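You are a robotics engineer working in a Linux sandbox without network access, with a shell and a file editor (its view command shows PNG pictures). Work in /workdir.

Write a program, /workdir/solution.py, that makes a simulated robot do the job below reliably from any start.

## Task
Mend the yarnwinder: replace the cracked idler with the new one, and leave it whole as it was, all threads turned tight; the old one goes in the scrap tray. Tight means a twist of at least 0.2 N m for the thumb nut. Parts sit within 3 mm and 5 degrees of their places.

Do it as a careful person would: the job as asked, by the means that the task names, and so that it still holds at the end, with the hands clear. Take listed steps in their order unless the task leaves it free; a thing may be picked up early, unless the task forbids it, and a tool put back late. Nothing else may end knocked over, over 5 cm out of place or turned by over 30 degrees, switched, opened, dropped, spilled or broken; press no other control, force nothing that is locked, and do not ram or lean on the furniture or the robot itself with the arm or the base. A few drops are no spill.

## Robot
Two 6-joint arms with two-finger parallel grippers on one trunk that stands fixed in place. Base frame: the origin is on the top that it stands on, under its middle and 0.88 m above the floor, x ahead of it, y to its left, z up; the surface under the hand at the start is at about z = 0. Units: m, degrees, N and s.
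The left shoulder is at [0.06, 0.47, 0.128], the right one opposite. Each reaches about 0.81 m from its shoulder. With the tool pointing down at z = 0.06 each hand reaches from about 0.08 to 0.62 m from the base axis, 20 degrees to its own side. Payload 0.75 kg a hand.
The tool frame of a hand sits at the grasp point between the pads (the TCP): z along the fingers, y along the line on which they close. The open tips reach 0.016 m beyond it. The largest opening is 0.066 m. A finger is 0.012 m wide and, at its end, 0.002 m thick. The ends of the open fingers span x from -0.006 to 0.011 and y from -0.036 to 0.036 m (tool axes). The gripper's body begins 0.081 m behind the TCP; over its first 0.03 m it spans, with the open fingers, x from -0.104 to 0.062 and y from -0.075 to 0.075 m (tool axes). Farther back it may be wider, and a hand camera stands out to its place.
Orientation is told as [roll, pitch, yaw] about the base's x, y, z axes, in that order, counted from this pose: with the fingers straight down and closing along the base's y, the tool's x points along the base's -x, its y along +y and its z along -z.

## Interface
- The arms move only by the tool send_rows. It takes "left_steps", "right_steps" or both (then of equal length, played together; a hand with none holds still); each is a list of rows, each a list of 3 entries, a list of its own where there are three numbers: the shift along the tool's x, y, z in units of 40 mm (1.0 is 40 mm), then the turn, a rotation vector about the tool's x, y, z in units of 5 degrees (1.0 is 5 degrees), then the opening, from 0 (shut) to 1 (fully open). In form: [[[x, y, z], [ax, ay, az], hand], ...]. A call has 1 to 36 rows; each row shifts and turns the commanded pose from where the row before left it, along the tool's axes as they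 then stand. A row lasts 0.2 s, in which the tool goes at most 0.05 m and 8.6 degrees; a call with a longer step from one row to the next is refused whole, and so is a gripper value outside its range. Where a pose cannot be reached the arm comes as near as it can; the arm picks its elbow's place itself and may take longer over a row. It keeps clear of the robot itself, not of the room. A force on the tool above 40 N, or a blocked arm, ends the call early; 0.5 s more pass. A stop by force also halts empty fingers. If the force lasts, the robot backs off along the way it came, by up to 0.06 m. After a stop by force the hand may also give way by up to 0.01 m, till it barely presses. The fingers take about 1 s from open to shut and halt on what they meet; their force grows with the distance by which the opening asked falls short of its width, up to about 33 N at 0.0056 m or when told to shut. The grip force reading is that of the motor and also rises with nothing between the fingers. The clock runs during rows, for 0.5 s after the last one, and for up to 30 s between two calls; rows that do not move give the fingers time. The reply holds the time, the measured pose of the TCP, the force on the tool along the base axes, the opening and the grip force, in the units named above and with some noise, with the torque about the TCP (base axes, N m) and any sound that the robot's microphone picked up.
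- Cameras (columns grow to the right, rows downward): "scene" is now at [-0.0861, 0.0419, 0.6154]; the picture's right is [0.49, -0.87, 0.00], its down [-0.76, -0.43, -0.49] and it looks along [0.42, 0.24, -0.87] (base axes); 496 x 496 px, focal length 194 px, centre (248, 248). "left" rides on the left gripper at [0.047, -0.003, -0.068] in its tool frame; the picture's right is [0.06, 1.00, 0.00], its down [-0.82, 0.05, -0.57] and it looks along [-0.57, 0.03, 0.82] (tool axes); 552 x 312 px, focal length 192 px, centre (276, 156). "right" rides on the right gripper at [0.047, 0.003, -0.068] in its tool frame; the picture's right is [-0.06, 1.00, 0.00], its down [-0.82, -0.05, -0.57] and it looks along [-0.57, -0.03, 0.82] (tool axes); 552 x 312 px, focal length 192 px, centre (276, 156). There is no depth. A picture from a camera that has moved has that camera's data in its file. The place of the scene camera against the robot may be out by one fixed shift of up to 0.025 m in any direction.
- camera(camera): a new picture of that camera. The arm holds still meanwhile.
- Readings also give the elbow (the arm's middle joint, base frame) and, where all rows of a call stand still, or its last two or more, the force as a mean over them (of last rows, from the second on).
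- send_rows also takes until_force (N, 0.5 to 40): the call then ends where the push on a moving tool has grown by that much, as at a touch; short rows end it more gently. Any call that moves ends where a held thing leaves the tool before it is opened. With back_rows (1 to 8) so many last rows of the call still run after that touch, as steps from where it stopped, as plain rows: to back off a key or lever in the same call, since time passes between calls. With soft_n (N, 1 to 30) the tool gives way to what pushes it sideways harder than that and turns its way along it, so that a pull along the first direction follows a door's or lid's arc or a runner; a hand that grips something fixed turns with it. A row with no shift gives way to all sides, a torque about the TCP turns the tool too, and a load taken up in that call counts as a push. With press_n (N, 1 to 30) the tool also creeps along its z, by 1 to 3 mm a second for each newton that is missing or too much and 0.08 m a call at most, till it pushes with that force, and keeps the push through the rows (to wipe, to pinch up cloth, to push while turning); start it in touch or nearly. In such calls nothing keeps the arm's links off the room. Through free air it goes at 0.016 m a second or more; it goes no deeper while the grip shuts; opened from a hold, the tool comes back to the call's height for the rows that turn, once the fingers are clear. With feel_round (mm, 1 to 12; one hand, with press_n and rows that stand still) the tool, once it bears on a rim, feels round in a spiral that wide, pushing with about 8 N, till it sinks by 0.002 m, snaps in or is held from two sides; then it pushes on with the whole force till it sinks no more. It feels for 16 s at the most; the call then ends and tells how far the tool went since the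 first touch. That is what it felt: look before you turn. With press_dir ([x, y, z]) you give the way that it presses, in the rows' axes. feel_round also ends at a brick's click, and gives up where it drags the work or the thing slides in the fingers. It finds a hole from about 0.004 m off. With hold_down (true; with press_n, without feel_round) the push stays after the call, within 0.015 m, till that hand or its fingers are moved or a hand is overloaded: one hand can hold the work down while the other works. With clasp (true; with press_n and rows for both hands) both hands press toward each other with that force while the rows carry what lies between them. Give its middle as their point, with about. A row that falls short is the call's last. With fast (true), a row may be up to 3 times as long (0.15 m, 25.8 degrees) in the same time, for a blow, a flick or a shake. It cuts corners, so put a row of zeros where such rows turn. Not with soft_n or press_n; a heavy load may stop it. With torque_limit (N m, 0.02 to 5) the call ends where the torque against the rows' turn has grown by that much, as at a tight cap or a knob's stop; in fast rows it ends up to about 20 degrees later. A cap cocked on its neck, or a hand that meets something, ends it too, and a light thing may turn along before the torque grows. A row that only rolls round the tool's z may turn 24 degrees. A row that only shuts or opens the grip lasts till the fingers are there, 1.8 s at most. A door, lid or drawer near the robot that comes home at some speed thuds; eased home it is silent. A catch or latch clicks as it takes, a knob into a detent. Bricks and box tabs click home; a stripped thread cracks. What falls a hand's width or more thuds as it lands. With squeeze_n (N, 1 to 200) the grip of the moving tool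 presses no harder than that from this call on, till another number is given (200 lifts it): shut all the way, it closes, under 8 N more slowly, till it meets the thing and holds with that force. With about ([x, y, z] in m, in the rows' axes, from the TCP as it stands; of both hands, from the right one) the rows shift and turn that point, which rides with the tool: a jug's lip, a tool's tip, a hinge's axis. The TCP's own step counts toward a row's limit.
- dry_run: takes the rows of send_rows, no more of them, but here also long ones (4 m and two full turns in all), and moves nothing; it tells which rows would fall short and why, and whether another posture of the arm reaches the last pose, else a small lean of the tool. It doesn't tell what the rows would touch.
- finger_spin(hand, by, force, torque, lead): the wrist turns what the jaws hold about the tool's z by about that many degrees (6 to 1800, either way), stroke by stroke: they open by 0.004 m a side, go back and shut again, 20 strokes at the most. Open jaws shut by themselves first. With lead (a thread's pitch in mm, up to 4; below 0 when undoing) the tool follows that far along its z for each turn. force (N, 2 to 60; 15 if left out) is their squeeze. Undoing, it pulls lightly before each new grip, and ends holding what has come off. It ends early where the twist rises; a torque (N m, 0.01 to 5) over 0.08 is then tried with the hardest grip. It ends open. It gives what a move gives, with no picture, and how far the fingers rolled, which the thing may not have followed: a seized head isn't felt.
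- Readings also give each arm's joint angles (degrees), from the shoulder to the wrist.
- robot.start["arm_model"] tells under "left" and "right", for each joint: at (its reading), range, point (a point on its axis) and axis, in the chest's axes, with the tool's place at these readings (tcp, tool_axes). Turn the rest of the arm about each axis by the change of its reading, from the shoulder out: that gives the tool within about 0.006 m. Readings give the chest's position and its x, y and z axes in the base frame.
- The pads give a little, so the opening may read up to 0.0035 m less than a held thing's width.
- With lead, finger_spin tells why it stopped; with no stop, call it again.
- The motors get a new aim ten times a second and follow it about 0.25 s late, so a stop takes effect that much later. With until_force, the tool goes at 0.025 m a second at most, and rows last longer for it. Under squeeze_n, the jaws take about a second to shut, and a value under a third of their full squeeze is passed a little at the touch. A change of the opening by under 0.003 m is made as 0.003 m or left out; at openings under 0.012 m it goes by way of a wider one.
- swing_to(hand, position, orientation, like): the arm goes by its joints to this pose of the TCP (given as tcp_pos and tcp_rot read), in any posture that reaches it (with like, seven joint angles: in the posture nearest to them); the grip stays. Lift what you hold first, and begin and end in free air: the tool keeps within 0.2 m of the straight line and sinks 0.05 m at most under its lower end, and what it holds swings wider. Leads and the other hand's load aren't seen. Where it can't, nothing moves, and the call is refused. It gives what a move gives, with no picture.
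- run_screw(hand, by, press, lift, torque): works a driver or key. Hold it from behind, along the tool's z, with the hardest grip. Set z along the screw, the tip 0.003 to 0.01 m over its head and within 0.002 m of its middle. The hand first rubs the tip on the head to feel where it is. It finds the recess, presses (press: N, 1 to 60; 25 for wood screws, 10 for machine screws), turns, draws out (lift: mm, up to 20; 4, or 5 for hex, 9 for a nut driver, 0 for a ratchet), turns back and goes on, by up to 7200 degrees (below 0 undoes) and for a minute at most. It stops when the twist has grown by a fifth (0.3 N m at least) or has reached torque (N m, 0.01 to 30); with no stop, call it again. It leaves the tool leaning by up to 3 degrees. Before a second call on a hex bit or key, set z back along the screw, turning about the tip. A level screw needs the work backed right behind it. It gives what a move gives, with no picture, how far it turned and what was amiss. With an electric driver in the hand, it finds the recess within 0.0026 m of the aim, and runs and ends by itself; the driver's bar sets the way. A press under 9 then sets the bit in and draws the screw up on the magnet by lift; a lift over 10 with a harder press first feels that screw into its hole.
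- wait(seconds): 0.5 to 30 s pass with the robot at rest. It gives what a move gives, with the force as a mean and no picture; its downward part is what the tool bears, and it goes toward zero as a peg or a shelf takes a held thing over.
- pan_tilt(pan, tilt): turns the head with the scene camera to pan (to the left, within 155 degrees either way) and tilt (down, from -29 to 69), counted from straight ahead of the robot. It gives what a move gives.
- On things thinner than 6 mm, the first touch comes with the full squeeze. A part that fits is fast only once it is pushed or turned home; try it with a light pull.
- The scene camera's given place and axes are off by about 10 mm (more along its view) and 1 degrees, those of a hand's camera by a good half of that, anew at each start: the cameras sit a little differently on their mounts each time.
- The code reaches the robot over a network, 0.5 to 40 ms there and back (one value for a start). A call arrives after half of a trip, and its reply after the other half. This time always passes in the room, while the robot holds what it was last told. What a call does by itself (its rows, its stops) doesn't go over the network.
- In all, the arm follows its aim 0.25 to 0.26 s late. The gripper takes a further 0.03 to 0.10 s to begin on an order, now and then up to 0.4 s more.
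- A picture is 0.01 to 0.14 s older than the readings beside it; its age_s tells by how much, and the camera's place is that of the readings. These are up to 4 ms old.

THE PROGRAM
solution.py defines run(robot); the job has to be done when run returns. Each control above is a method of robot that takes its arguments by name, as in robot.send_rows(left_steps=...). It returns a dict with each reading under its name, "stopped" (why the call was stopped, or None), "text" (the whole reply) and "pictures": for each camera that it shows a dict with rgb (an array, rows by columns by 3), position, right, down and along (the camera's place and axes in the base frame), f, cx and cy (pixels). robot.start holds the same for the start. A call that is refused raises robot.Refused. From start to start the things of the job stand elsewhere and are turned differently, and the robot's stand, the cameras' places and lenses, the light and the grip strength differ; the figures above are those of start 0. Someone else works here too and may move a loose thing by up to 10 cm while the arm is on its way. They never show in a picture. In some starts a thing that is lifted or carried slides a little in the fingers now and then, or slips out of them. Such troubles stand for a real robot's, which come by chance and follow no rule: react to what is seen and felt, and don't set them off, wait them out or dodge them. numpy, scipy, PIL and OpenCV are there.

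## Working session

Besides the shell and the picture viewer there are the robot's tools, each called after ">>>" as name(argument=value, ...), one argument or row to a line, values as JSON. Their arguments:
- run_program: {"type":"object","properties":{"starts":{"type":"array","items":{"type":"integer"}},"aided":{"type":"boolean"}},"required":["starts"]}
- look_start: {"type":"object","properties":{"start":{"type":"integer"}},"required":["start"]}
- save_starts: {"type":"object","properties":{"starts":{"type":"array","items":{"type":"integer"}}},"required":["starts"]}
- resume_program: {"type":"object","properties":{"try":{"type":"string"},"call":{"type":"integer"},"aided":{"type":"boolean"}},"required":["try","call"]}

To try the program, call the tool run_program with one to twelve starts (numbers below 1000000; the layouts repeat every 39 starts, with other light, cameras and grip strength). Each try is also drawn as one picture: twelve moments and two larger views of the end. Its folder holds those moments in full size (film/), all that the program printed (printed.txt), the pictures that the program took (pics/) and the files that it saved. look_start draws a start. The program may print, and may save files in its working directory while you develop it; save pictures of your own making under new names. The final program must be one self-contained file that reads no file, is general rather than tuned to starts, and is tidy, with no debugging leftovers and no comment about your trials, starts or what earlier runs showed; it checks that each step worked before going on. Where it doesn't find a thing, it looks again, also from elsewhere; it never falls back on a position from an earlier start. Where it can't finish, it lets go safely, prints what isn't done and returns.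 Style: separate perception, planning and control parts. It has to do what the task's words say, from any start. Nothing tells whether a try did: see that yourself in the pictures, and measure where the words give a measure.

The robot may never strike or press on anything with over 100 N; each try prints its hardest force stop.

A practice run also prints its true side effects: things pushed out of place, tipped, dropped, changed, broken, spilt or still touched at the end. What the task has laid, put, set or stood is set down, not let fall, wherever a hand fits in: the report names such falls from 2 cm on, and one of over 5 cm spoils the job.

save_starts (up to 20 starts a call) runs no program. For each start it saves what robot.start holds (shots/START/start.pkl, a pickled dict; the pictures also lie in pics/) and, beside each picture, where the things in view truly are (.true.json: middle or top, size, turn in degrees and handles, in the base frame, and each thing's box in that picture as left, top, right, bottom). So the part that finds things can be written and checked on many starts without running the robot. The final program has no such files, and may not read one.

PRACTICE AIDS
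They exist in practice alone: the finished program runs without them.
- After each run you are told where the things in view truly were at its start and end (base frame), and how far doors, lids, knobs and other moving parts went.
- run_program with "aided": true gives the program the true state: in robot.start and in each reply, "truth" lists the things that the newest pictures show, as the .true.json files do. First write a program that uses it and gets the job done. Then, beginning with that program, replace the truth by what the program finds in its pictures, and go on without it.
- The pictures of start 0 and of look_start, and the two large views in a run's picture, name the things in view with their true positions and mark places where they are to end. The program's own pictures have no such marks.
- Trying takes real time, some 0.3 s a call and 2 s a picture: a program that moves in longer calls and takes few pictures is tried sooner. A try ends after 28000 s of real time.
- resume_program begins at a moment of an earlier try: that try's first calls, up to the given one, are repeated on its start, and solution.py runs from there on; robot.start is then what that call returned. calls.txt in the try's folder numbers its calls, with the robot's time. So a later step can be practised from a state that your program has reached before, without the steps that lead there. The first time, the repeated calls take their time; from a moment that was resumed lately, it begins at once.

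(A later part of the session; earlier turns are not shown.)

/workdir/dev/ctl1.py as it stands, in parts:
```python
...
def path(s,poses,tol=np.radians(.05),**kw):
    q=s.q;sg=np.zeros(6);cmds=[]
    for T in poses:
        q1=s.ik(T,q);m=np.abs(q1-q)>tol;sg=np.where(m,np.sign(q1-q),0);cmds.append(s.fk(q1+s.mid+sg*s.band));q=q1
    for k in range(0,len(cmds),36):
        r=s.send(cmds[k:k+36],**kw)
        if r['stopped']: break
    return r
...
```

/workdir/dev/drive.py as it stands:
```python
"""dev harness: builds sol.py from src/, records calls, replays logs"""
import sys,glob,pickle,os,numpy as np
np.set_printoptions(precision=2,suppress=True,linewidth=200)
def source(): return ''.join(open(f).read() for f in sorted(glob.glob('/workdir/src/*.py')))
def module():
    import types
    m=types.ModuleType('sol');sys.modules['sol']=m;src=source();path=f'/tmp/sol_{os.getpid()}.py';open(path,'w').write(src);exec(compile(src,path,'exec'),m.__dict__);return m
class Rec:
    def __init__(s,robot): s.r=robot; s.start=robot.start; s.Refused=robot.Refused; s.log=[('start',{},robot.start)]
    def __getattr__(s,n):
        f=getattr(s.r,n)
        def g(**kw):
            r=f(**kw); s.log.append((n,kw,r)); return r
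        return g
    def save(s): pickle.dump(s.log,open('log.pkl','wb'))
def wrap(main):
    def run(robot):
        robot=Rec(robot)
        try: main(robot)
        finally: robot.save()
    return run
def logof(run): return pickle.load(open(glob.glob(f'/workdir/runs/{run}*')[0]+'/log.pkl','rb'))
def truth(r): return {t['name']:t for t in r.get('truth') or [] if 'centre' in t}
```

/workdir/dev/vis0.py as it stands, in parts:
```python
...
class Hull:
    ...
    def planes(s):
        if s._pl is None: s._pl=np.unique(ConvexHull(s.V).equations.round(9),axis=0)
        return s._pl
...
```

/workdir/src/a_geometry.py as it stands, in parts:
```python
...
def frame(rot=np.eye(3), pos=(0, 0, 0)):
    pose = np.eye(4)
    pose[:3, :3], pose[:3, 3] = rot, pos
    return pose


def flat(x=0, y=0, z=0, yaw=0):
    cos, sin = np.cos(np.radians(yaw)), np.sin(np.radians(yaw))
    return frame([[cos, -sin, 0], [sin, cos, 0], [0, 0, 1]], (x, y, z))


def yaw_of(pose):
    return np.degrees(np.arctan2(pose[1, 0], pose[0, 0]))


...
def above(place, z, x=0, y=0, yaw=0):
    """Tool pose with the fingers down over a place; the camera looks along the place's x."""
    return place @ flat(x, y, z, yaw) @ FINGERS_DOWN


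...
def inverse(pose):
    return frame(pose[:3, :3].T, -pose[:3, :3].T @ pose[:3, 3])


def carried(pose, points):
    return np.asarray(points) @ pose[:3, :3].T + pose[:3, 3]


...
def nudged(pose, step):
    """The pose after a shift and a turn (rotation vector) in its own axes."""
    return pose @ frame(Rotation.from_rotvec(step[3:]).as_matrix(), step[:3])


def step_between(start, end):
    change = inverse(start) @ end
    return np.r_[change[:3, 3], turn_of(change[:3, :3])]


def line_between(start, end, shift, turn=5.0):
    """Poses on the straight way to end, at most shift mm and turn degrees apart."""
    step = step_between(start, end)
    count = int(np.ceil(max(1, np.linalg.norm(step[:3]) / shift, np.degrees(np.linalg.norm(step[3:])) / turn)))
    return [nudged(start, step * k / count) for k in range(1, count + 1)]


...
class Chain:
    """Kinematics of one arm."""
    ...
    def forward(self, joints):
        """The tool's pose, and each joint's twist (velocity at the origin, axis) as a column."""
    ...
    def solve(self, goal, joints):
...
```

```bash
cd /workdir; cat > src/b_models.py <<'EOF'
# ======================================================================================================
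# Perception: shapes and colours of the things
# ======================================================================================================

PAINTS = {
    "any": (128, 128, 128), "table": (95, 165, 152), "base": (75, 115, 150), "base side": (58, 108, 128),
    "cover": (200, 195, 170), "cover side": (140, 160, 135), "cone": (190, 195, 192), "red": (190, 65, 72),
    "red side": (165, 55, 60), "knob": (195, 165, 115), "brass": (150, 112, 40), "black": (32, 33, 32),
    "hole": (60, 60, 50), "white": (205, 207, 200), "brown": (105, 78, 58), "yellow": (180, 170, 110),
    "tray": (150, 45, 50),
}
PAINT = {name: index for index, name in enumerate(PAINTS)}


class Hull:
    """A convex solid. Its lines, pairs of end points, are the edges to look for in a picture."""

    def __init__(self, corners, side, top=None, lines=()):
        self.corners, self.lines = np.array(corners, float), np.array(lines, float).reshape(-1, 2, 3)
        self.planes = np.unique(ConvexHull(self.corners).equations.round(6), axis=0)
        self.side, self.top = PAINT[side], PAINT[top or side]

    def hit(self, eye, rays):
        slope = rays @ self.planes[:, :3].T
        depth = -(self.planes[:, :3] @ eye + self.planes[:, 3]) / np.where(slope == 0, 1e-12, slope)
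        entry = np.where(slope < 0, depth, -np.inf)
        near, far = entry.max(1), np.where(slope >= 0, depth, np.inf).min(1)
        paint = np.where(self.planes[entry.argmax(1), 2] > 0.7, self.top, self.side)
        return np.where((near < far) & (near > 0), near, np.inf), paint

    def edges(self, eye, spacing):
        """Points on the edges, each with its tangent."""
        return np.vstack([np.zeros((0, 6))] + [points_along(start, end, spacing) for start, end in self.lines])


class Round:
    """An upright cylinder or cone frustum. edges names those to look for: foot, top and sides."""

    def __init__(self, x, heights, radii, side, top=None, edges="foot top sides"):
        self.x, self.heights, self.radii = x, np.array(heights, float), np.ones(2) * radii
        self.side, self.top, self.sought = PAINT[side], PAINT[top or side], edges.split()
        self.taper = (self.radii[1] - self.radii[0]) / (self.heights[1] - self.heights[0])
        self.corners = np.vstack([self.rim(end, 12)[:, :3] for end in (0, 1)])

    def rim(self, end, count):
        angles = np.arange(count) * 2 * np.pi / count
        cos, sin, radius = np.cos(angles), np.sin(angles), self.radii[end]
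        return np.c_[self.x + radius * cos, radius * sin, np.full(count, self.heights[end]), -sin, cos, 0 * cos]

    def hit(self, eye, rays):
        off, radius = eye[:2] - (self.x, 0), self.radii[0] + self.taper * (eye[2] - self.heights[0])
        a = (rays[:, :2] ** 2).sum(1) - (self.taper * rays[:, 2]) ** 2
        b = rays[:, :2] @ off - radius * self.taper * rays[:, 2]
        end = int(eye[2] > self.heights[1])
        with np.errstate(all="ignore"):
            wall = (-b - np.sqrt(b * b - a * (off @ off - radius ** 2))) / a
            z = eye[2] + wall * rays[:, 2]
            wall = np.where((wall > 0) & (z >= self.heights[0]) & (z <= self.heights[1]), wall, np.inf)
            cap = (self.heights[end] - eye[2]) / rays[:, 2]
            inside = np.linalg.norm(off + cap[:, None] * rays[:, :2], axis=1) < self.radii[end]
            cap = np.where(inside & (cap > 0), cap, np.inf)
        return np.minimum(wall, cap), np.where(cap < wall, self.top, self.side)

    def edges(self, eye, spacing):
        """Points on the rims and on the outline as seen from eye, each with its tangent."""
        found = [self.rim(end, max(12, int(2 * np.pi * self.radii[end] / spacing)))
                 for end, name in enumerate(("foot", "top")) if name in self.sought]
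        off, radius = eye[:2] - (self.x, 0), self.radii[0] + self.taper * (eye[2] - self.heights[0])
        if "sides" in self.sought and np.linalg.norm(off) > abs(radius):
            for angle in np.arctan2(off[1], off[0]) + np.array([-1, 1]) * np.arccos(radius / np.linalg.norm(off)):
                ends = np.c_[self.x + self.radii * np.cos(angle), self.radii * np.sin(angle), self.heights]
                found.append(points_along(*ends, spacing))
        return np.vstack([np.zeros((0, 6))] + found)


def points_along(start, end, spacing):
    count = max(1, int(np.linalg.norm(end - start) / spacing))
    return np.c_[start + np.outer((np.arange(count) + 0.5) / count, end - start), np.tile(end - start, (count, 1))]


def box(xs, ys, zs, side, top=None, lines=None):
    corners = list(itertools.product(xs, ys, zs))
    if lines is None:
        lines = [(corners[k], corners[k | bit]) for k in range(8) for bit in (1, 2, 4) if not k & bit]
    return Hull(corners, side, top, lines)


def spot(x, z, radius, paint):
    """A round patch or hole in a level face."""
    return Round(x, (z, z + 0.05), radius, paint, edges="top")


def idler_shape(tyre, hub):
    return [Round(0, (0, 2), (25, 27), tyre, edges=""), Round(0, (2, 14), 27, tyre),
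            Round(0, (14, 16), (27, 25), tyre, edges=""), spot(0, 16, 18, hub), spot(0, 16.05, 4.8, "hole")]


def tray_shape():
    half_x, half_y, height, corner = 50, 37.5, 28, 12
    solids = [box((-46, 46), (-33.5, 33.5), (0, 4), "tray", lines=())]
    for side in (-1, 1):
        x, y = side * half_x, side * half_y
        solids.append(box((x, x - 4 * side), (2 - half_y, half_y - 2), (0, height), "tray",
                          lines=[((x, corner - half_y, z), (x, half_y - corner, z)) for z in (0, height)]))
        solids.append(box((2 - half_x, half_x - 2), (y, y - 4 * side), (0, height), "tray",
                          lines=[((corner - half_x, y, z), (half_x - corner, y, z)) for z in (0, height)]))
    return solids


def finger_shape(width):
    """Both fingers in the tool's frame, at this opening."""
    blade = np.array([(6.2, -0.1, 16.85), (-3.5, -0.1, 16.85), (-26.9, 6.4, -47), (6.2, 2.2, 16.85),
                      (15.5, 22.8, -30), (-3.5, 2.2, 16.85), (-26.9, 25, -47), (15.5, 5, -30), (14, 7, -60),
                      (14, 25, -60)])
    knuckle = np.array([(x, y, z) for x, z in ((14, -28), (24, -41), (28, -50), (26, -60), (8, -60)) for y in (5, 24)])
    rail = np.array(list(itertools.product((-20, 20), (0, 75 - width / 2), (-81, -60))))
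    solids = []
    for side in (-1, 1):
        corners, *others = [(part + (0, width / 2, 0)) * (1, side, 1) for part in (blade, knuckle, rail)]
        solids.append(Hull(corners, "black", lines=corners[[(0, 1), (1, 2), (3, 4)], :]))
        solids += [Hull(part, "any") for part in others]
    return solids


DRIVE_X, SPINDLE_X = -55.5, 47.0    # the shafts, along the winder
BASE_TOP, IDLER_SEAT, STUD_TOP, COVER_TOP = 24.0, 27.0, 66.5, 55.0
SHAFT_FOOT = 9.0

SHAPES = {
    "base": [box((-109.5, 130.5), (-48, 48), (0, BASE_TOP), "base side", "base"),
             box((-98, -90), (-24, 24), (BASE_TOP, 46), "base side", "base"),
             box((79, 87), (-24, 24), (BASE_TOP, 46), "base side", "base"),
             spot(DRIVE_X, BASE_TOP, 4.4, "black"), spot(SPINDLE_X, BASE_TOP, 4.4, "black"),
             Round(0, (BASE_TOP, IDLER_SEAT), 7, "brass", edges="foot top"),
             Round(0, (IDLER_SEAT, 54), 4, "any", edges=""), Round(0, (54, STUD_TOP), 3, "any", edges=""),
             Round(115, (BASE_TOP, 117), 2, "any", edges="")],
    "cover": [box((-101.5, 90.5), (-27, 27), (46, COVER_TOP), "cover side", "cover"), spot(0, COVER_TOP, 4.75, "hole")],
    "crank": [Round(0, (SHAFT_FOOT, 27), 4, "any", edges=""), Round(0, (27, 43), 27, "any", edges=""),
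              Round(0, (56, 86), 11, "red side", "red"), box((-55.5, 0), (-7, 7), (80, 86), "red side", "red"),
              Round(-47.5, (86, 115), 8.5, "knob", edges="sides")],
    "cone": [Round(0, (SHAFT_FOOT, 27), 4, "any", edges=""), Round(0, (27, 43), 19, "any", edges=""),
             Round(0, (57, 60), 24, "cone"), Round(0, (60, 65), (24, 18), "cone", edges=""),
             Round(0, (65, 136), (18, 14.8), "cone"), Round(0, (136, 141), (14.8, 12), "cone", edges="top")],
    "nut": [Round(0, (0, 3.6), 9, "any", edges=""), Round(0, (3.6, 13.4), 13.4, "any", "brass", edges="top"),
            spot(0, 13.4, 4, "hole")],
    "old idler": idler_shape("brown", "yellow"),
    "new idler": idler_shape("black", "white"),
    "tray": tray_shape(),
}

CAMERA_MOUNT = frame(Rotation.from_matrix([[0.0599, -0.817, -0.5735], [0.9982, 0.0491, 0.0343],
                                           [0.0002, -0.5745, 0.8185]]).as_matrix(), (46.7, -3.2, -68.7))


EOF
cat > src/c_pictures.py <<'EOF'
# ======================================================================================================
# Perception: pictures
# ======================================================================================================

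GAMMA = 2.2


def shade(rgb):
    """Two hue numbers and a brightness, each in units of its usual scatter on one paint."""
    log = np.log(np.asarray(rgb, np.float32) + 12)
    return np.stack([(log[..., 0] - log[..., 1]) / 0.22, (log[..., 2] - log[..., 1]) / 0.16, log.mean(-1) / 0.4], -1)


SHADES = shade(list(PAINTS.values()))


def likeness(shades, paints):
    return 1 / (1 + ((shades - SHADES[paints]) ** 2).sum(-1) / 2)


class Picture:
    """A picture, with its colours balanced on the table top."""

    def __init__(self, shot, camera):
        self.camera, self.focal = camera, shot["f"]
        self.centre = np.array([shot["cx"], shot["cy"]]) - 0.5
        rgb = shot["rgb"].astype(np.float32)
        self.size = np.array(rgb.shape[1::-1])
        hues = shade(rgb)
        table = (np.abs(hues - SHADES[PAINT["table"]]) < (1.5, 1.5, 1.5)).all(-1)
        if table.mean() > 0.02:
            rgb *= (PAINTS["table"] / np.median(rgb[table], axis=0)).astype(np.float32)
        self.light, self.shades = (rgb / 255) ** GAMMA, shade(rgb)

    def pixels(self, points):
        return self.focal * points[..., :2] / np.maximum(points[..., 2:], 1) + self.centre

    def rays(self, pixels):
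        return np.c_[(pixels - self.centre) / self.focal, np.ones(len(pixels))]

    def shows(self, pixels, border=0):
        return ((pixels >= border) & (pixels <= self.size - 1 - border)).all(-1)

    def shades_at(self, pixels):
        columns, rows = np.moveaxis(np.clip(pixels.round().astype(int), 0, self.size - 1), -1, 0)
        return self.shades[rows, columns]

    def find_edges(self, pixels, normals, paints, reach):
        """Seeks along each normal the border between the two paints: how far off it is, and how sure."""
        steps = np.arange(-np.ceil(reach.max()) - 3, np.ceil(reach.max()) + 3.1, 0.5)
        lines, across = pixels[:, None] + steps[:, None] * normals[:, None], normals[:, None, ::-1] * (1, -1)
        profile = sum(cv2.remap(self.light, (lines + k * across).astype(np.float32), None, cv2.INTER_LINEAR,
                                borderMode=cv2.BORDER_REPLICATE) for k in (-1, 0, 1)) / 3
        near, far, steps = profile[:, 1:-9], profile[:, 9:-1], steps[5:-5]
        change = np.linalg.norm(far - near, axis=-1, keepdims=True) + 1e-6
        slopes = profile[:, 4:] - profile[:, :-4]
        before, here, after = [(slopes[:, k:k + len(steps)] * (far - near) / change).sum(-1) for k in (2, 3, 4)]

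        near, far = 255 * near ** (1 / GAMMA), 255 * far ** (1 / GAMMA)
        contrast = np.maximum(np.linalg.norm(far - near, axis=-1) * here / change[..., 0], 0)
        near, far = shade(near), shade(far)
        match = likeness(near, paints[:, :1]) * likeness(far, paints[:, 1:])
        expected = (SHADES[paints[:, 1]] - SHADES[paints[:, 0]])[:, None]
        sense = ((far - near) * expected).sum(-1) / (
            np.linalg.norm(far - near, axis=-1) * np.linalg.norm(expected, axis=-1) + 1e-9)
        score = contrast / (contrast + 15) * match * sense * np.exp(-0.5 * (steps / reach[:, None]) ** 2)
        score *= (here >= before) & (here > after) & (sense > 0.3) & (np.abs(steps) <= reach[:, None] + 0.5)

        best = np.arange(len(pixels)), score.argmax(1)
        offset = steps[best[1]] + 0.25 * (before - after)[best] / np.minimum((before + after - 2 * here)[best], -1e-6)
        weight = (score[best] > 0.04) * np.minimum(1, 4 * match[best]) / (1 + (20 / (contrast[best] + 1e-6)) ** 2)
        return np.where(weight > 0, offset, 0), weight


def cast(bodies, rays):
    """Depth, paint and body index (-1: none) where each ray first meets the (pose, solids) bodies."""
    depth, paint, index = np.full(len(rays), np.inf), np.full(len(rays), PAINT["table"]), np.full(len(rays), -1)
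    directions = rays / np.linalg.norm(rays, axis=1, keepdims=True)
    for number, (pose, solids) in enumerate(bodies):
        eye = inverse(pose)[:3, 3]
        for solid in solids:
            middle = solid.corners.mean(0)
            radius, middle = np.linalg.norm(solid.corners - middle, axis=1).max(), carried(pose, middle)
            near = np.flatnonzero(middle @ middle - (directions @ middle) ** 2 < radius ** 2)
            if len(near):
                hits, paints = solid.hit(eye, rays[near] @ pose[:3, :3])
                first = hits < depth[near]
                depth[near[first]], paint[near[first]], index[near[first]] = hits[first], paints[first], number
    return depth, paint, index


def visible_edges(picture, bodies, sought):
    """Edge points of the sought bodies that show clearly: body index, point, normal, paint on either side."""
    index, samples = [], []
    for number in sought:
        pose, solids = bodies[number]
        spacing = np.clip(np.linalg.norm(pose[:3, 3]) / 60, 1.5, 5)
        local = np.vstack([solid.edges(inverse(pose)[:3, 3], spacing) for solid in solids])
        samples.append(np.c_[carried(pose, local[:, :3]), local[:, 3:] @ pose[:3, :3].T])
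        index += [number] * len(local)
    samples = np.vstack(samples)
    inside = (samples[:, 2] > 15) & picture.shows(picture.pixels(samples[:, :3]), 4)
    index, points, tangents = np.array(index)[inside], samples[inside, :3], samples[inside, 3:]
    normals = (tangents[:, :2] * points[:, 2:] - points[:, :2] * tangents[:, 2:])[:, ::-1] * (-1, 1)
    normals /= np.linalg.norm(normals, axis=1, keepdims=True) + 1e-12
    probes = np.vstack([picture.pixels(points) + side * normals for side in (0, -0.7, 0.7, -2.5, 2.5)])
    depth, paint, _ = [part.reshape(5, -1) for part in cast(bodies, picture.rays(probes))]
    clear = (depth[0] > points[:, 2] - 2) & (paint[1] != paint[2]) & (paint[1:3] == paint[3:5]).all(0)
    clear &= (paint[1:3] != PAINT["any"]).all(0)
    return index[clear], points[clear], normals[clear], paint[1:3].T[clear]


EOF
cat > src/d_world.py <<'EOF'
# ======================================================================================================
# Perception: where everything is
# ======================================================================================================

def spread(xy=0.0, z=0.0, tilt=0.0, yaw=0.0):
    """Standard deviations of a pose, from mm and degrees."""
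    return np.array([xy, xy, z, *np.radians([tilt, tilt, yaw])])


class Thing:
    """A rigid part with its pose on a parent, or on the table where it has none."""

    def __init__(self, name, slot):
        self.name, self.slot, self.solids = name, slot, SHAPES.get(name, [])
        self.parent = self.local = None

    @property
    def known(self):
        return self.local is not None and (self.parent is None or self.parent.known)

    @property
    def pose(self):
        return self.local if self.parent is None else self.parent.pose @ self.local

    def seen_from(self, other):
        return inverse(other.pose) @ self.pose

    def rides_on(self, other):
        return self is other or self.parent is not None and self.parent.rides_on(other)


class World:
    """A Kalman filter over the poses of the things and cameras and the errors of the arm's joints."""

    def __init__(self, chain, head_pose):
        names = ["hand", "camera", "head", *SHAPES]
        self.things = [Thing(name, slice(6 * k, 6 * k + 6)) for k, name in enumerate(names, 1)]
        (self.hand, self.camera, self.head, self.base, self.cover, self.crank, self.cone, self.nut,
         self.old, self.new, self.tray) = self.things
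        self.chain, self.joints, self.width = chain, None, None
        self.bias, self.sag = np.zeros(6), np.zeros(6)      # joint errors; sag adds to them under the works
        self.covariance = np.zeros((6 * len(names) + 6,) * 2)
        self.loosen(self.hand, np.radians([1.5, 1.5, 1.5, 3, 3, 3]))
        self.covariance[:6, :6] = np.diag(np.radians([0.05, 0.4, 0.4, 0.2, 0.4, 0.1]) ** 2)
        self.put(self.camera, self.hand, CAMERA_MOUNT, spread(5, 5, 0.5, 0.5))
        self.put(self.head, None, head_pose, spread(14, 14, 1, 1))

    @property
    def laden(self):
        return self.cover.parent is self.hand

    @property
    def joint_error(self):
        return self.bias + self.laden * self.sag

    def arm_moved(self, joints, width):
        if self.joints is not None:
            moved = np.abs(joints - self.joints)
            self.loosen(self.hand, np.radians(0.15) * np.sqrt(moved + 0.5 * moved[1:5].max()))
        if width != self.width:
            self.hand.solids = finger_shape(width)
        self.joints, self.width = joints, width
        self.hand.local = self.chain.pose(joints + self.joint_error)

    def put(self, thing, parent, local, deviations):
        """Starts the estimate of a thing afresh."""
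        thing.parent, thing.local = parent, local
        self.covariance[thing.slot] = self.covariance[:, thing.slot] = 0
        self.loosen(thing, deviations)

    def attach(self, thing, parent, deviations):
        self.put(thing, parent, thing.seen_from(parent), deviations)

    def loosen(self, thing, deviations):
        self.covariance[thing.slot, thing.slot] += np.diag(np.square(deviations))

    def twists(self, thing):
        """How the thing moves with each of the filter's numbers."""
        twists = np.zeros((6, len(self.covariance)))
        while thing not in (None, self.hand):
            rot, pos = thing.pose[:3, :3], thing.pose[:3, 3]
            twists[:, thing.slot] = np.block([[rot, np.cross(pos, rot.T).T], [np.zeros((3, 3)), rot]])
            thing = thing.parent
        if thing is self.hand:
            twists[:, thing.slot] = self.chain.forward(self.joints + self.joint_error)[1]
            twists[:, :6] = self.laden * twists[:, thing.slot]
        return twists

    def shift(self, step):
        self.sag += step[:6]
        self.bias += step[self.hand.slot]
        self.hand.local = self.chain.pose(self.joints + self.joint_error)
        for thing in self.things[1:]:
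            if thing.known:
                thing.local = nudged(thing.local, step[thing.slot])

    def scene(self, camera):
        """The known things, and their (pose, solids) in the camera's frame."""
        things = [thing for thing in self.things if thing.known and thing.solids]
        return things, [(thing.seen_from(camera), thing.solids) for thing in things]

    def fit(self, picture, sought, reaches=(12, 8, 5, 3, 2, 2)):
        """Corrects the estimates by the edges of the sought things. Tells what share of each one's was found."""
        prior, total = self.covariance, np.zeros(len(self.covariance))
        gain, shares = prior, dict.fromkeys(sought, 0.0)
        for most in reaches:
            things, bodies = self.scene(picture.camera)
            index, points, normals, paints = visible_edges(picture, bodies, [things.index(t) for t in sought])
            if not len(index):
                break
            eye = picture.camera.pose
            slope = np.c_[normals, -(normals * points[:, :2]).sum(1) / points[:, 2]] * picture.focal / points[:, 2:]
            slope = slope @ eye[:3, :3].T
            wrenches, jacobian = np.c_[slope, np.cross(carried(eye, points), slope)], np.zeros((len(index), len(prior)))
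            for thing in sought:
                own = index == things.index(thing)
                jacobian[own] = wrenches[own] @ (self.twists(thing) - self.twists(picture.camera))
            reach = np.minimum(most, 2 + 3 * np.sqrt(np.maximum((jacobian @ prior * jacobian).sum(1), 0)))
            offsets, sureness = picture.find_edges(picture.pixels(points), normals, paints, reach)
            step = np.zeros(len(prior))
            for turn in range(4):
                weights = sureness / (1 + ((offsets - jacobian @ step) / max(0.6, most / (3 + turn))) ** 2) ** 2
                information = jacobian.T @ (jacobian * weights[:, None])
                gain = np.linalg.solve(np.eye(len(prior)) + prior @ information, prior)
                step = gain @ (jacobian.T @ (weights * offsets) + information @ total) - total
            self.shift(step)
            total += step
            found = (sureness > 0.2) & (np.abs(offsets - jacobian @ step) < 1)
            shares = {t: found[index == things.index(t)].sum() / max(8, (index == things.index(t)).sum()) for t in sought}
        self.covariance = (gain + gain.T) / 2
        return shares


EOF
cat > src/f_arm.py <<'EOF'
# ======================================================================================================
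# Control: the arm
# ======================================================================================================

def pose_read(reply, side):
    rot = Rotation.from_euler("xyz", reply[side + "_tcp_rot"], degrees=True).as_matrix()
    return frame(rot, 1000 * np.array(reply[side + "_tcp_pos"])) @ FINGERS_DOWN


def camera_pose(shot):
    rot = Rotation.from_matrix(np.transpose([shot["right"], shot["down"], shot["along"]])).as_matrix()
    return frame(rot, 1000 * np.array(shot["position"]))


class Arm:
    """The left arm. Its soft joints trail their aim, by friction either way and by a droop that is learnt."""

    FRICTION = np.radians([0.13, 0.95, 0.55, 0.12, 0.25, 0.1])

    def __init__(self, robot, world):
        self.robot, self.world, self.chain = robot, world, world.chain
        self.droop, self.opening, self.stopped = np.zeros(6), 1.0, None
        self.read(robot.start)
        self.aim = self.chain.pose(self.joints)

    @property
    def pose(self):
        return self.world.hand.pose

    @property
    def lag(self):
        return self.chain.solve(self.aim, self.joints) - self.joints

    def read(self, reply):
        self.joints = self.chain.solve(pose_read(reply, "left"), np.radians(reply["left_joint angles"])[Chain.JOINTS])
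        self.width, self.twist, self.stopped = 1000 * reply["left_width"], reply["left_torque"][2], reply["stopped"]
        self.world.arm_moved(self.joints, self.width)
        if self.stopped:
            self.aim = self.chain.pose(self.joints)

    def joints_for(self, goal, near):
        return self.chain.solve(goal, near + self.world.joint_error) - self.world.joint_error

    def send(self, aims, openings=None):
        """Plays commanded poses, one a row, until a call is stopped."""
        rows = list(zip(aims, openings or [self.opening] * len(aims)))
        for first in range(0, len(rows), 36):
            steps = []
            for aim, self.opening in rows[first:first + 36]:
                step, self.aim = step_between(self.aim, aim), aim
                steps.append([(step[:3] / 40).tolist(), (np.degrees(step[3:]) / 5).tolist(), float(self.opening)])
            self.read(self.robot.send_rows(left_steps=steps))
            if self.stopped:
                break

    def swing(self, goal):
        joints = self.joints_for(goal, self.joints)
        aim = self.chain.pose(joints + self.droop)
        self.read(self.robot.swing_to(
            hand="left", position=(aim[:3, 3] / 1000).tolist(), like=np.insert(np.degrees(joints), 2, 0).tolist(),
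            orientation=Rotation.from_matrix((aim @ FINGERS_DOWN)[:3, :3]).as_euler("xyz", degrees=True).tolist()))
        if not self.stopped:
            self.aim = aim

    def follow(self, poses, free=True):
        """Leads the tool through the poses, aiming each joint past its place by its friction."""
        joints, sense, run, aims = self.joints, np.zeros(6), np.zeros(6), []
        for pose in poses:
            change = self.joints_for(pose, joints) - joints
            turning = np.where(np.abs(change) > np.radians(0.05) / len(poses), np.sign(change), sense)
            joints, sense, run = joints + change, turning, np.where(turning == sense, run, 0) + np.abs(change)
            aims.append(self.chain.pose(joints + self.droop + sense * self.FRICTION))
        self.send(aims)
        if free and not self.stopped:
            learnt = (run > np.radians(0.25)) & [False, True, True, False, False, False]
            self.droop += 0.6 * learnt * np.clip(self.lag - self.droop - sense * self.FRICTION, -0.008, 0.008)

    def move(self, goal, pace=25, free=True):
        self.follow(line_between(self.pose, goal, pace), free)

    def miss(self, goal):
        return step_between(goal, self.pose)

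    def settle(self, goal, within=0.7):
        for _ in range(5):
            miss = self.miss(goal)
            if np.linalg.norm(miss[:2]) < within and abs(miss[2]) < 1.5 and np.abs(miss[3:]).max() < np.radians(0.6):
                break
            self.move(goal)

    def relax(self):
        self.send([self.chain.pose(self.joints + self.droop)])

    def grip(self, opening):
        self.send([self.aim] * 4, [opening] * 4)


EOF
cat > solution.py <<'EOF'
import sys; sys.path.insert(0,'/workdir/dev')
from drive import *
S=module();globals().update({k:v for k,v in S.__dict__.items() if not k.startswith('__') and k!='run'})
@wrap
def run(robot):
    st=robot.start;t=truth(st)
    w=World(Chain(st['arm_model']['left'],st['chest position']),camera_pose(st['pictures']['scene']));a=Arm(robot,w)
    tp=lambda n,dx=0:flat(*np.array(t[n]['centre'][:2])*1000,0,t[n]['yaw'])@flat(dx)
    W=tp('wheel cover',5.5);Y=tp('scrap tray');N=tp('new idler');yaw=yaw_of(W)
    if st['right_tcp_pos'][1]>-.3: robot.swing_to(hand='right',position=[.3,-.42,.33],orientation=[0,0,0])
    cam=lambda:robot.camera(camera='left')
    a.swing(above(W,250));cam()
    out=[];q=a.joints.copy()
    for g in (1,-1,1,-1,1):
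        c=a.joints+a.lag;e=q+a.droop+g*np.radians([1.5,2.5,2,1.5,1.5,1.5])
        a.send([a.chain.pose(c+(e-c)*k/12) for k in range(1,13)]);out.append(np.degrees(a.lag))
    out=np.array(out);hi=out[[2,4]].mean(0);lo=out[[1,3]].mean(0);print('mid',(hi+lo)/2,'band',(hi-lo)/2,'rep',np.abs(out[2]-out[4]).max().round(2))
    for p in [above(W,230,yaw=40),above(W,230,yaw=-40),above(W,190,x=-60),above(W,150)]: a.move(p);cam()
    a.move(above(W,230))
    for P in (Y,N):
        P=flat(*P[:2,3],0,-40);a.move(above(P,230));cam();a.move(above(P,150));cam();a.move(above(P,110,yaw=-40));cam();a.move(above(P,230))
EOF
```

```text
(no output)
```

>>> run_program(
  starts=[1,5,9,14,22,27,31,36],
  aided=true,
)

```text
start 1: the program ran to its end; ended at 43 s after 30 calls; force stops 0; side effects: none; picture: runs/027_start1/film.png
truly, at the start (base frame, m): yarnwinder base middle [0.254, 0.093, 0.059], turned -83.0 degrees; new idler middle [0.248, 0.335, 0.008], turned -63.0 degrees; wheel cover middle [0.252, 0.109, 0.051], turned -83.0 degrees; thumb nut middle [0.253, 0.104, 0.062], turned -83.0 degrees; winder crank middle [0.243, 0.181, 0.087], turned -83.0 degrees; winding cone middle [0.259, 0.057, 0.099], turned -83.0 degrees; scrap tray top [0.361, 0.297, 0.004], turned -88.0 degrees; stapler arm middle [0.25, 0.499, 0.041], turned to -0.0 degrees (shut 0.0, open 9.0); bag sealer plug middle [0.393, -0.57, 0.085], turned -90.0 degrees; stapler middle [0.25, 0.5, 0.016], turned -90.0 degrees; scrap tray middle [0.361, 0.297, 0.014], turned -88.0 degrees; paste pot middle [0.51, 0.4, 0.015], turned -90.0 degrees; mount board card middle [0.45, 0.52, 0.002], turned -90.0 degrees; kitchen scale tare button middle [0.214, -0.425, 0.019], slid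 to -0.0 (shut 0.0, open 0.002); kitchen scale middle [0.3, -0.37, 0.009], turned -90.0 degrees; pattern weight middle [0.62, 0.47, 0.023], turned 90.0 degrees
truly, at the end (base frame, m): yarnwinder base middle [0.254, 0.093, 0.059], turned -83.0 degrees; new idler middle [0.248, 0.335, 0.008], turned -63.0 degrees; wheel cover middle [0.252, 0.109, 0.051], turned -83.0 degrees; thumb nut middle [0.253, 0.104, 0.062], turned -83.0 degrees; winder crank middle [0.243, 0.181, 0.087], turned -83.0 degrees; winding cone middle [0.259, 0.057, 0.099], turned -83.0 degrees; scrap tray top [0.361, 0.297, 0.004], turned -88.0 degrees; stapler arm middle [0.25, 0.499, 0.041], turned to -0.0 degrees (shut 0.0, open 9.0); scrap tray middle [0.361, 0.297, 0.014], turned -88.0 degrees; stapler middle [0.25, 0.5, 0.016], turned -90.0 degrees; bag sealer plug middle [0.393, -0.57, 0.085], turned -90.0 degrees; kitchen scale tare button middle [0.214, -0.425, 0.019], slid to -0.0 (shut 0.0, open 0.002); kitchen scale middle [0.3, -0.37, 0.009], turned -90.0 degrees; paste pot middle [0.51, 0.4, 0.015], turned -90.0 degrees; mount board card middle [0.45, 0.52, 0.002], turned -90.0 degrees; yarnwinder leaflet middle [0.53, 0.145, 0.133], turned -90.0 degrees
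truly, parts that move: stapler arm turns from 0 (shut) to 9 (open) degrees: -0 at the start, -0 to -0 on the way, -0 at the end; kitchen scale tare button slides from 0 (shut) to 2 (open) mm: -0 at the start, -0 to -0 on the way, -0 at the end
mid [-0.18 -1.41 -0.09  0.12 -0.09 -0.06] band [0.18 1.05 0.43 0.06 0.37 0.06] rep 0.23

start 5: the program ran to its end; ended at 44 s after 30 calls; force stops 0; side effects: none; picture: runs/027_start5/film.png
truly, at the start (base frame, m): yarnwinder base middle [0.139, 0.136, 0.059], turned -83.0 degrees; new idler middle [0.219, 0.31, 0.008], turned -72.0 degrees; wheel cover middle [0.137, 0.151, 0.051], turned -83.0 degrees; thumb nut middle [0.138, 0.146, 0.062], turned -83.0 degrees; winder crank middle [0.129, 0.224, 0.087], turned -83.0 degrees; winding cone middle [0.143, 0.1, 0.099], turned -83.0 degrees; scrap tray top [0.332, 0.344, 0.004], turned -99.0 degrees; bag sealer plug middle [0.393, -0.57, 0.085], turned -90.0 degrees; stapler arm middle [0.25, 0.499, 0.041], turned to -0.0 degrees (shut 0.0, open 9.0); kitchen scale tare button middle [0.214, -0.425, 0.019], slid to -0.0 (shut 0.0, open 0.002); stapler middle [0.25, 0.5, 0.016], turned -90.0 degrees; scrap tray middle [0.332, 0.344, 0.014], turned -99.0 degrees; kitchen scale middle [0.3, -0.37, 0.009], turned -90.0 degrees; mount board card middle [0.45, 0.52, 0.002], turned -90.0 degrees; paste pot middle [0.51, 0.4, 0.015], turned -90.0 degrees; bag sealer cord middle [0.256, -0.704, 0.007]
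truly, at the end (base frame, m): yarnwinder base middle [0.139, 0.136, 0.059], turned -83.0 degrees; drive wheel middle [0.131, 0.201, 0.043], turned -83.0 degrees; new idler middle [0.219, 0.31, 0.008], turned -72.0 degrees; wheel cover middle [0.137, 0.151, 0.051], turned -83.0 degrees; thumb nut middle [0.138, 0.146, 0.062], turned -83.0 degrees; winder crank middle [0.129, 0.224, 0.087], turned -83.0 degrees; winding cone middle [0.143, 0.1, 0.099], turned -83.0 degrees; cracked idler middle [0.138, 0.146, 0.035], turned -83.0 degrees; scrap tray top [0.332, 0.344, 0.004], turned -99.0 degrees; scrap tray middle [0.332, 0.344, 0.014], turned -99.0 degrees; stapler arm middle [0.25, 0.499, 0.041], turned to -0.0 degrees (shut 0.0, open 9.0); bag sealer plug middle [0.393, -0.57, 0.085], turned -90.0 degrees; stapler middle [0.25, 0.5, 0.016], turned -90.0 degrees; kitchen scale tare button middle [0.214, -0.425, 0.019], slid to -0.0 (shut 0.0, open 0.002); kitchen scale middle [0.3, -0.37, 0.009], turned -90.0 degrees; paste pot middle [0.51, 0.4, 0.015], turned -90.0 degrees
truly, parts that move: stapler arm turns from 0 (shut) to 9 (open) degrees: -0 at the start, -0 to -0 on the way, -0 at the end; kitchen scale tare button slides from 0 (shut) to 2 (open) mm: -0 at the start, -0 to -0 on the way, -0 at the end
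mid [-0.02 -0.79 -0.44  0.01 -0.08  0.06] band [0.17 0.84 0.42 0.13 0.31 0.19] rep 0.48

start 9: the program ran to its end; ended at 46 s after 30 calls; force stops 0; side effects: none; picture: runs/027_start9/film.png
truly, at the start (base frame, m): yarnwinder base middle [0.168, 0.069, 0.059], turned -108.0 degrees; new idler middle [0.233, 0.33, 0.008], turned -101.0 degrees; wheel cover middle [0.173, 0.084, 0.051], turned -108.0 degrees; thumb nut middle [0.172, 0.079, 0.062], turned -108.0 degrees; winder crank middle [0.196, 0.153, 0.087], turned -108.0 degrees; winding cone middle [0.157, 0.035, 0.099], turned -108.0 degrees; scrap tray top [0.35, 0.268, 0.004], turned -129.0 degrees; stapler arm middle [0.25, 0.499, 0.041], turned to -0.0 degrees (shut 0.0, open 9.0); bag sealer plug middle [0.393, -0.57, 0.085], turned -90.0 degrees; stapler middle [0.25, 0.5, 0.016], turned -90.0 degrees; mount board card middle [0.45, 0.52, 0.002], turned -90.0 degrees; paste pot middle [0.51, 0.4, 0.015], turned -90.0 degrees; scrap tray middle [0.35, 0.268, 0.014], turned -129.0 degrees; kitchen scale middle [0.3, -0.37, 0.009], turned -90.0 degrees; pattern weight middle [0.62, 0.47, 0.023], turned 90.0 degrees; ink pad middle [0.3, 0.71, 0.008], turned -90.0 degrees
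truly, at the end (base frame, m): yarnwinder base middle [0.168, 0.069, 0.059], turned -108.0 degrees; drive wheel middle [0.189, 0.131, 0.043], turned -108.0 degrees; new idler middle [0.233, 0.33, 0.008], turned -101.0 degrees; wheel cover middle [0.173, 0.084, 0.051], turned -108.0 degrees; thumb nut middle [0.172, 0.079, 0.062], turned -108.0 degrees; winder crank middle [0.196, 0.153, 0.087], turned -108.0 degrees; winding cone middle [0.157, 0.035, 0.099], turned -108.0 degrees; scrap tray top [0.35, 0.268, 0.004], turned -129.0 degrees; stapler arm middle [0.25, 0.499, 0.041], turned to -0.0 degrees (shut 0.0, open 9.0); scrap tray middle [0.35, 0.268, 0.014], turned -129.0 degrees; bag sealer plug middle [0.393, -0.57, 0.085], turned -90.0 degrees; stapler middle [0.25, 0.5, 0.016], turned -90.0 degrees; kitchen scale middle [0.3, -0.37, 0.009], turned -90.0 degrees; paste pot middle [0.51, 0.4, 0.015], turned -90.0 degrees; yarnwinder leaflet middle [0.53, 0.145, 0.133], turned -90.0 degrees; mount board card middle [0.45, 0.52, 0.002], turned -90.0 degrees
truly, parts that move: stapler arm turns from 0 (shut) to 9 (open) degrees: -0 at the start, -0 to -0 on the way, -0 at the end; bag sealer arm turns from 20 (shut) to 0 (open) degrees: 20 at the start, 20 to 20 on the way, 20 at the end; kitchen scale tare button slides from 0 (shut) to 2 (open) mm: -0 at the start, -0 to -0 on the way, -0 at the end
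mid [-0.06 -1.33 -0.07  0.   -0.17 -0.03] band [ 0.13  1.04  0.34  0.16  0.22 -0.07] rep 0.21

start 14: the program ran to its end; ended at 44 s after 30 calls; force stops 0; side effects: none; picture: runs/027_start14/film.png
truly, at the start (base frame, m): yarnwinder base middle [0.165, 0.1, 0.059], turned -60.0 degrees; new idler middle [0.223, 0.306, 0.008], turned -97.0 degrees; wheel cover middle [0.157, 0.114, 0.051], turned -60.0 degrees; thumb nut middle [0.16, 0.109, 0.062], turned -60.0 degrees; winder crank middle [0.122, 0.177, 0.087], turned -60.0 degrees; winding cone middle [0.183, 0.069, 0.099], turned -60.0 degrees; scrap tray top [0.36, 0.27, 0.004], turned -105.0 degrees; bag sealer plug middle [0.393, -0.57, 0.085], turned -90.0 degrees; kitchen scale tare button middle [0.214, -0.425, 0.019], slid to -0.0 (shut 0.0, open 0.002); kitchen scale middle [0.3, -0.37, 0.009], turned -90.0 degrees; stapler arm middle [0.25, 0.499, 0.041], turned to -0.0 degrees (shut 0.0, open 9.0); scrap tray middle [0.36, 0.27, 0.014], turned -105.0 degrees; stapler middle [0.25, 0.5, 0.016], turned -90.0 degrees; bag sealer cord middle [0.256, -0.704, 0.007]; weaving frame base middle [0.558, -0.462, 0.053], turned -97.0 degrees; yarnwinder leaflet middle [0.53, 0.145, 0.133], turned -90.0 degrees
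truly, at the end (base frame, m): yarnwinder base middle [0.165, 0.1, 0.059], turned -60.0 degrees; drive wheel middle [0.133, 0.157, 0.043], turned -60.0 degrees; spindle wheel middle [0.183, 0.069, 0.043], turned -60.0 degrees; new idler middle [0.223, 0.306, 0.008], turned -97.0 degrees; wheel cover middle [0.157, 0.114, 0.051], turned -60.0 degrees; thumb nut middle [0.16, 0.109, 0.062], turned -60.0 degrees; winder crank middle [0.122, 0.177, 0.087], turned -60.0 degrees; winding cone middle [0.183, 0.069, 0.099], turned -60.0 degrees; cracked idler middle [0.16, 0.109, 0.035], turned -60.0 degrees; scrap tray top [0.36, 0.27, 0.004], turned -105.0 degrees; scrap tray middle [0.36, 0.27, 0.014], turned -105.0 degrees; stapler arm middle [0.25, 0.499, 0.041], turned to -0.0 degrees (shut 0.0, open 9.0); bag sealer plug middle [0.393, -0.57, 0.085], turned -90.0 degrees; stapler middle [0.25, 0.5, 0.016], turned -90.0 degrees; kitchen scale tare button middle [0.214, -0.425, 0.019], slid to -0.0 (shut 0.0, open 0.002); kitchen scale middle [0.3, -0.37, 0.009], turned -90.0 degrees
truly, parts that move: kitchen scale tare button slides from 0 (shut) to 2 (open) mm: -0 at the start, -0 to -0 on the way, -0 at the end; stapler arm turns from 0 (shut) to 9 (open) degrees: -0 at the start, -0 to -0 on the way, -0 at the end
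mid [-0.01 -1.06 -0.24  0.01 -0.14  0.12] band [0.28 0.93 0.57 0.19 0.18 0.2 ] rep 0.23

start 22: the program ran to its end; ended at 46 s after 31 calls; force stops 0; side effects: none; picture: runs/027_start22/film.png
truly, at the start (base frame, m): yarnwinder base middle [0.219, 0.01, 0.059], turned -56.0 degrees; new idler middle [0.226, 0.284, 0.008], turned -104.0 degrees; wheel cover middle [0.21, 0.023, 0.051], turned -56.0 degrees; thumb nut middle [0.213, 0.018, 0.062], turned -56.0 degrees; winder crank middle [0.17, 0.083, 0.087], turned -56.0 degrees; winding cone middle [0.24, -0.02, 0.099], turned -56.0 degrees; scrap tray top [0.333, 0.278, 0.004], turned -79.0 degrees; carded fat quarter middle [0.25, -0.19, 0.008], turned 0.0 degrees; rolled tape measure middle [0.39, -0.2, 0.009], turned 90.0 degrees; scrap tray middle [0.333, 0.278, 0.014], turned -79.0 degrees; yarnwinder leaflet middle [0.53, 0.095, 0.133], turned -90.0 degrees; stapler arm middle [0.25, 0.449, 0.041], turned to -0.0 degrees (shut 0.0, open 9.0); stapler middle [0.25, 0.45, 0.016], turned -90.0 degrees; button blank middle [0.566, -0.153, 0.009], turned 90.0 degrees; paste pot middle [0.51, 0.35, 0.015], turned -90.0 degrees; button blank middle [0.566, -0.2, 0.009], turned 90.0 degrees
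truly, at the end (base frame, m): yarnwinder base middle [0.219, 0.01, 0.059], turned -56.0 degrees; drive wheel middle [0.183, 0.064, 0.043], turned -56.0 degrees; spindle wheel middle [0.24, -0.02, 0.043], turned -56.0 degrees; new idler middle [0.226, 0.284, 0.008], turned -104.0 degrees; wheel cover middle [0.21, 0.023, 0.051], turned -56.0 degrees; thumb nut middle [0.213, 0.018, 0.062], turned -56.0 degrees; winder crank middle [0.17, 0.083, 0.087], turned -56.0 degrees; winding cone middle [0.24, -0.02, 0.099], turned -56.0 degrees; cracked idler middle [0.213, 0.018, 0.035], turned -56.0 degrees; scrap tray top [0.333, 0.278, 0.004], turned -79.0 degrees; scrap tray middle [0.333, 0.278, 0.014], turned -79.0 degrees; stapler arm middle [0.25, 0.449, 0.041], turned to -0.0 degrees (shut 0.0, open 9.0); stapler middle [0.25, 0.45, 0.016], turned -90.0 degrees; kitchen scale middle [0.3, -0.42, 0.009], turned -90.0 degrees; bag sealer plug middle [0.393, -0.62, 0.085], turned -90.0 degrees; kitchen scale tare button middle [0.214, -0.475, 0.019], slid to -0.0 (shut 0.0, open 0.002)
truly, parts that move: stapler arm turns from 0 (shut) to 9 (open) degrees: -0 at the start, -0 to -0 on the way, -0 at the end; kitchen scale tare button slides from 0 (shut) to 2 (open) mm: -0 at the start, -0 to -0 on the way, -0 at the end
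mid [ 0.   -1.28 -0.69  0.05  0.25  0.03] band [0.25 1.22 0.1  0.05 0.43 0.21] rep 0.63

start 27: the program ran to its end; ended at 45 s after 31 calls; force stops 0; side effects: none; picture: runs/027_start27/film.png
truly, at the start (base frame, m): yarnwinder base middle [0.303, 0.065, 0.059], turned -58.0 degrees; drive wheel middle [0.268, 0.12, 0.043], turned -58.0 degrees; new idler middle [0.208, 0.344, 0.008], turned -108.0 degrees; wheel cover middle [0.294, 0.078, 0.051], turned -58.0 degrees; thumb nut middle [0.297, 0.073, 0.062], turned -58.0 degrees; winder crank middle [0.256, 0.14, 0.087], turned -58.0 degrees; winding cone middle [0.322, 0.034, 0.099], turned -58.0 degrees; cracked idler middle [0.297, 0.073, 0.035], turned -58.0 degrees; scrap tray top [0.359, 0.341, 0.004], turned -81.0 degrees; carded fat quarter middle [0.25, -0.14, 0.008], turned 0.0 degrees; rolled tape measure middle [0.39, -0.15, 0.009], turned 90.0 degrees; scrap tray middle [0.359, 0.341, 0.014], turned -81.0 degrees; stapler arm middle [0.25, 0.499, 0.041], turned to -0.0 degrees (shut 0.0, open 9.0); yarnwinder leaflet middle [0.53, 0.145, 0.133], turned -90.0 degrees; stapler middle [0.25, 0.5, 0.016], turned -90.0 degrees; button blank middle [0.566, -0.103, 0.009], turned 90.0 degrees
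truly, at the end (base frame, m): yarnwinder base middle [0.303, 0.065, 0.059], turned -58.0 degrees; drive wheel middle [0.268, 0.12, 0.043], turned -58.0 degrees; new idler middle [0.208, 0.344, 0.008], turned -108.0 degrees; wheel cover middle [0.294, 0.078, 0.051], turned -58.0 degrees; thumb nut middle [0.297, 0.073, 0.062], turned -58.0 degrees; winder crank middle [0.256, 0.14, 0.087], turned -58.0 degrees; winding cone middle [0.322, 0.034, 0.099], turned -58.0 degrees; cracked idler middle [0.297, 0.073, 0.035], turned -58.0 degrees; scrap tray top [0.359, 0.341, 0.004], turned -81.0 degrees; stapler arm middle [0.25, 0.499, 0.041], turned to -0.0 degrees (shut 0.0, open 9.0); stapler middle [0.25, 0.5, 0.016], turned -90.0 degrees; scrap tray middle [0.359, 0.341, 0.014], turned -81.0 degrees; bag sealer plug middle [0.393, -0.57, 0.085], turned -90.0 degrees; kitchen scale middle [0.3, -0.37, 0.009], turned -90.0 degrees; kitchen scale tare button middle [0.214, -0.425, 0.019], slid to -0.0 (shut 0.0, open 0.002); paste pot middle [0.51, 0.4, 0.015], turned -90.0 degrees
truly, parts that move: stapler arm turns from 0 (shut) to 9 (open) degrees: -0 at the start, -0 to -0 on the way, -0 at the end; kitchen scale tare button slides from 0 (shut) to 2 (open) mm: -0 at the start, -0 to -0 on the way, -0 at the end
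mid [-0.04 -1.32 -0.43  0.06  0.13 -0.07] band [0.11 1.25 0.39 0.19 0.29 0.01] rep 0.49

start 31: the program ran to its end; ended at 42 s after 30 calls; force stops 0; side effects: none; picture: runs/027_start31/film.png
truly, at the start (base frame, m): yarnwinder base middle [0.182, 0.103, 0.059], turned -47.0 degrees; new idler middle [0.26, 0.282, 0.008], turned -124.0 degrees; wheel cover middle [0.171, 0.115, 0.051], turned -47.0 degrees; thumb nut middle [0.174, 0.111, 0.062], turned -47.0 degrees; winder crank middle [0.121, 0.168, 0.087], turned -47.0 degrees; winding cone middle [0.206, 0.077, 0.099], turned -47.0 degrees; scrap tray top [0.359, 0.303, 0.004], turned -99.0 degrees; scrap tray middle [0.359, 0.303, 0.014], turned -99.0 degrees; bag sealer plug middle [0.393, -0.57, 0.085], turned -90.0 degrees; stapler arm middle [0.25, 0.499, 0.041], turned to -0.0 degrees (shut 0.0, open 9.0); stapler middle [0.25, 0.5, 0.016], turned -90.0 degrees; kitchen scale tare button middle [0.214, -0.425, 0.019], slid to -0.0 (shut 0.0, open 0.002); kitchen scale middle [0.3, -0.37, 0.009], turned -90.0 degrees; paste pot middle [0.51, 0.4, 0.015], turned -90.0 degrees; yarnwinder leaflet middle [0.53, 0.145, 0.133], turned -90.0 degrees; mount board card middle [0.45, 0.52, 0.002], turned -90.0 degrees
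truly, at the end (base frame, m): yarnwinder base middle [0.182, 0.103, 0.059], turned -47.0 degrees; spindle wheel middle [0.206, 0.077, 0.043], turned -47.0 degrees; new idler middle [0.26, 0.282, 0.008], turned -124.0 degrees; wheel cover middle [0.171, 0.115, 0.051], turned -47.0 degrees; thumb nut middle [0.174, 0.111, 0.062], turned -47.0 degrees; winder crank middle [0.121, 0.168, 0.087], turned -47.0 degrees; winding cone middle [0.206, 0.077, 0.099], turned -47.0 degrees; cracked idler middle [0.174, 0.111, 0.035], turned -47.0 degrees; scrap tray top [0.359, 0.303, 0.004], turned -99.0 degrees; scrap tray middle [0.359, 0.303, 0.014], turned -99.0 degrees; bag sealer plug middle [0.393, -0.57, 0.085], turned -90.0 degrees; stapler arm middle [0.25, 0.499, 0.041], turned to -0.0 degrees (shut 0.0, open 9.0); stapler middle [0.25, 0.5, 0.016], turned -90.0 degrees; kitchen scale tare button middle [0.214, -0.425, 0.019], slid to -0.0 (shut 0.0, open 0.002); yarnwinder leaflet middle [0.53, 0.145, 0.133], turned -90.0 degrees; kitchen scale middle [0.3, -0.37, 0.009], turned -90.0 degrees
truly, parts that move: stapler arm turns from 0 (shut) to 9 (open) degrees: -0 at the start, -0 to -0 on the way, -0 at the end; kitchen scale tare button slides from 0 (shut) to 2 (open) mm: -0 at the start, -0 to -0 on the way, -0 at the end
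mid [ 0.05 -1.12 -0.18 -0.02 -0.09 -0.08] band [0.08 0.96 0.4  0.21 0.25 0.1 ] rep 0.22

start 36: the program ran to its end; ended at 45 s after 31 calls; force stops 0; side effects: none; picture: runs/027_start36/film.png
truly, at the start (base frame, m): yarnwinder base middle [0.219, 0.014, 0.059], turned -45.0 degrees; new idler middle [0.239, 0.221, 0.008], turned -93.0 degrees; wheel cover middle [0.208, 0.026, 0.051], turned -45.0 degrees; thumb nut middle [0.212, 0.022, 0.062], turned -45.0 degrees; winder crank middle [0.157, 0.077, 0.087], turned -45.0 degrees; winding cone middle [0.244, -0.011, 0.099], turned -45.0 degrees; cracked idler middle [0.212, 0.022, 0.035], turned -45.0 degrees; scrap tray top [0.347, 0.232, 0.004], turned 89.0 degrees; carded fat quarter middle [0.25, -0.19, 0.008], turned 0.0 degrees; scrap tray middle [0.347, 0.232, 0.014], turned 89.0 degrees; rolled tape measure middle [0.39, -0.2, 0.009], turned 90.0 degrees; yarnwinder leaflet middle [0.53, 0.095, 0.133], turned -90.0 degrees; stapler arm middle [0.25, 0.449, 0.041], turned to -0.0 degrees (shut 0.0, open 9.0); stapler middle [0.25, 0.45, 0.016], turned -90.0 degrees; paste pot middle [0.51, 0.35, 0.015], turned -90.0 degrees; button blank middle [0.566, -0.153, 0.009], turned 90.0 degrees
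truly, at the end (base frame, m): yarnwinder base middle [0.219, 0.014, 0.059], turned -45.0 degrees; drive wheel middle [0.173, 0.061, 0.043], turned -45.0 degrees; spindle wheel middle [0.244, -0.011, 0.043], turned -45.0 degrees; new idler middle [0.239, 0.221, 0.008], turned -93.0 degrees; wheel cover middle [0.208, 0.026, 0.051], turned -45.0 degrees; thumb nut middle [0.212, 0.022, 0.062], turned -45.0 degrees; winder crank middle [0.157, 0.077, 0.087], turned -45.0 degrees; winding cone middle [0.244, -0.011, 0.099], turned -45.0 degrees; cracked idler middle [0.212, 0.022, 0.035], turned -45.0 degrees; scrap tray top [0.347, 0.232, 0.004], turned 89.0 degrees; scrap tray middle [0.347, 0.232, 0.014], turned 89.0 degrees; stapler arm middle [0.25, 0.449, 0.041], turned to -0.0 degrees (shut 0.0, open 9.0); stapler middle [0.25, 0.45, 0.016], turned -90.0 degrees; kitchen scale middle [0.3, -0.42, 0.009], turned -90.0 degrees; bag sealer plug middle [0.393, -0.62, 0.085], turned -90.0 degrees; yarnwinder leaflet middle [0.53, 0.095, 0.133], turned -90.0 degrees
truly, parts that move: stapler arm turns from 0 (shut) to 9 (open) degrees: -0 at the start, -0 to -0 on the way, -0 at the end; kitchen scale tare button slides from 0 (shut) to 2 (open) mm: -0 at the start, -0 to -0 on the way, -0 at the end
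mid [-0.03 -1.34 -0.41  0.02  0.04  0.  ] band [0.14 0.94 0.48 0.21 0.1  0.17] rep 0.15
```

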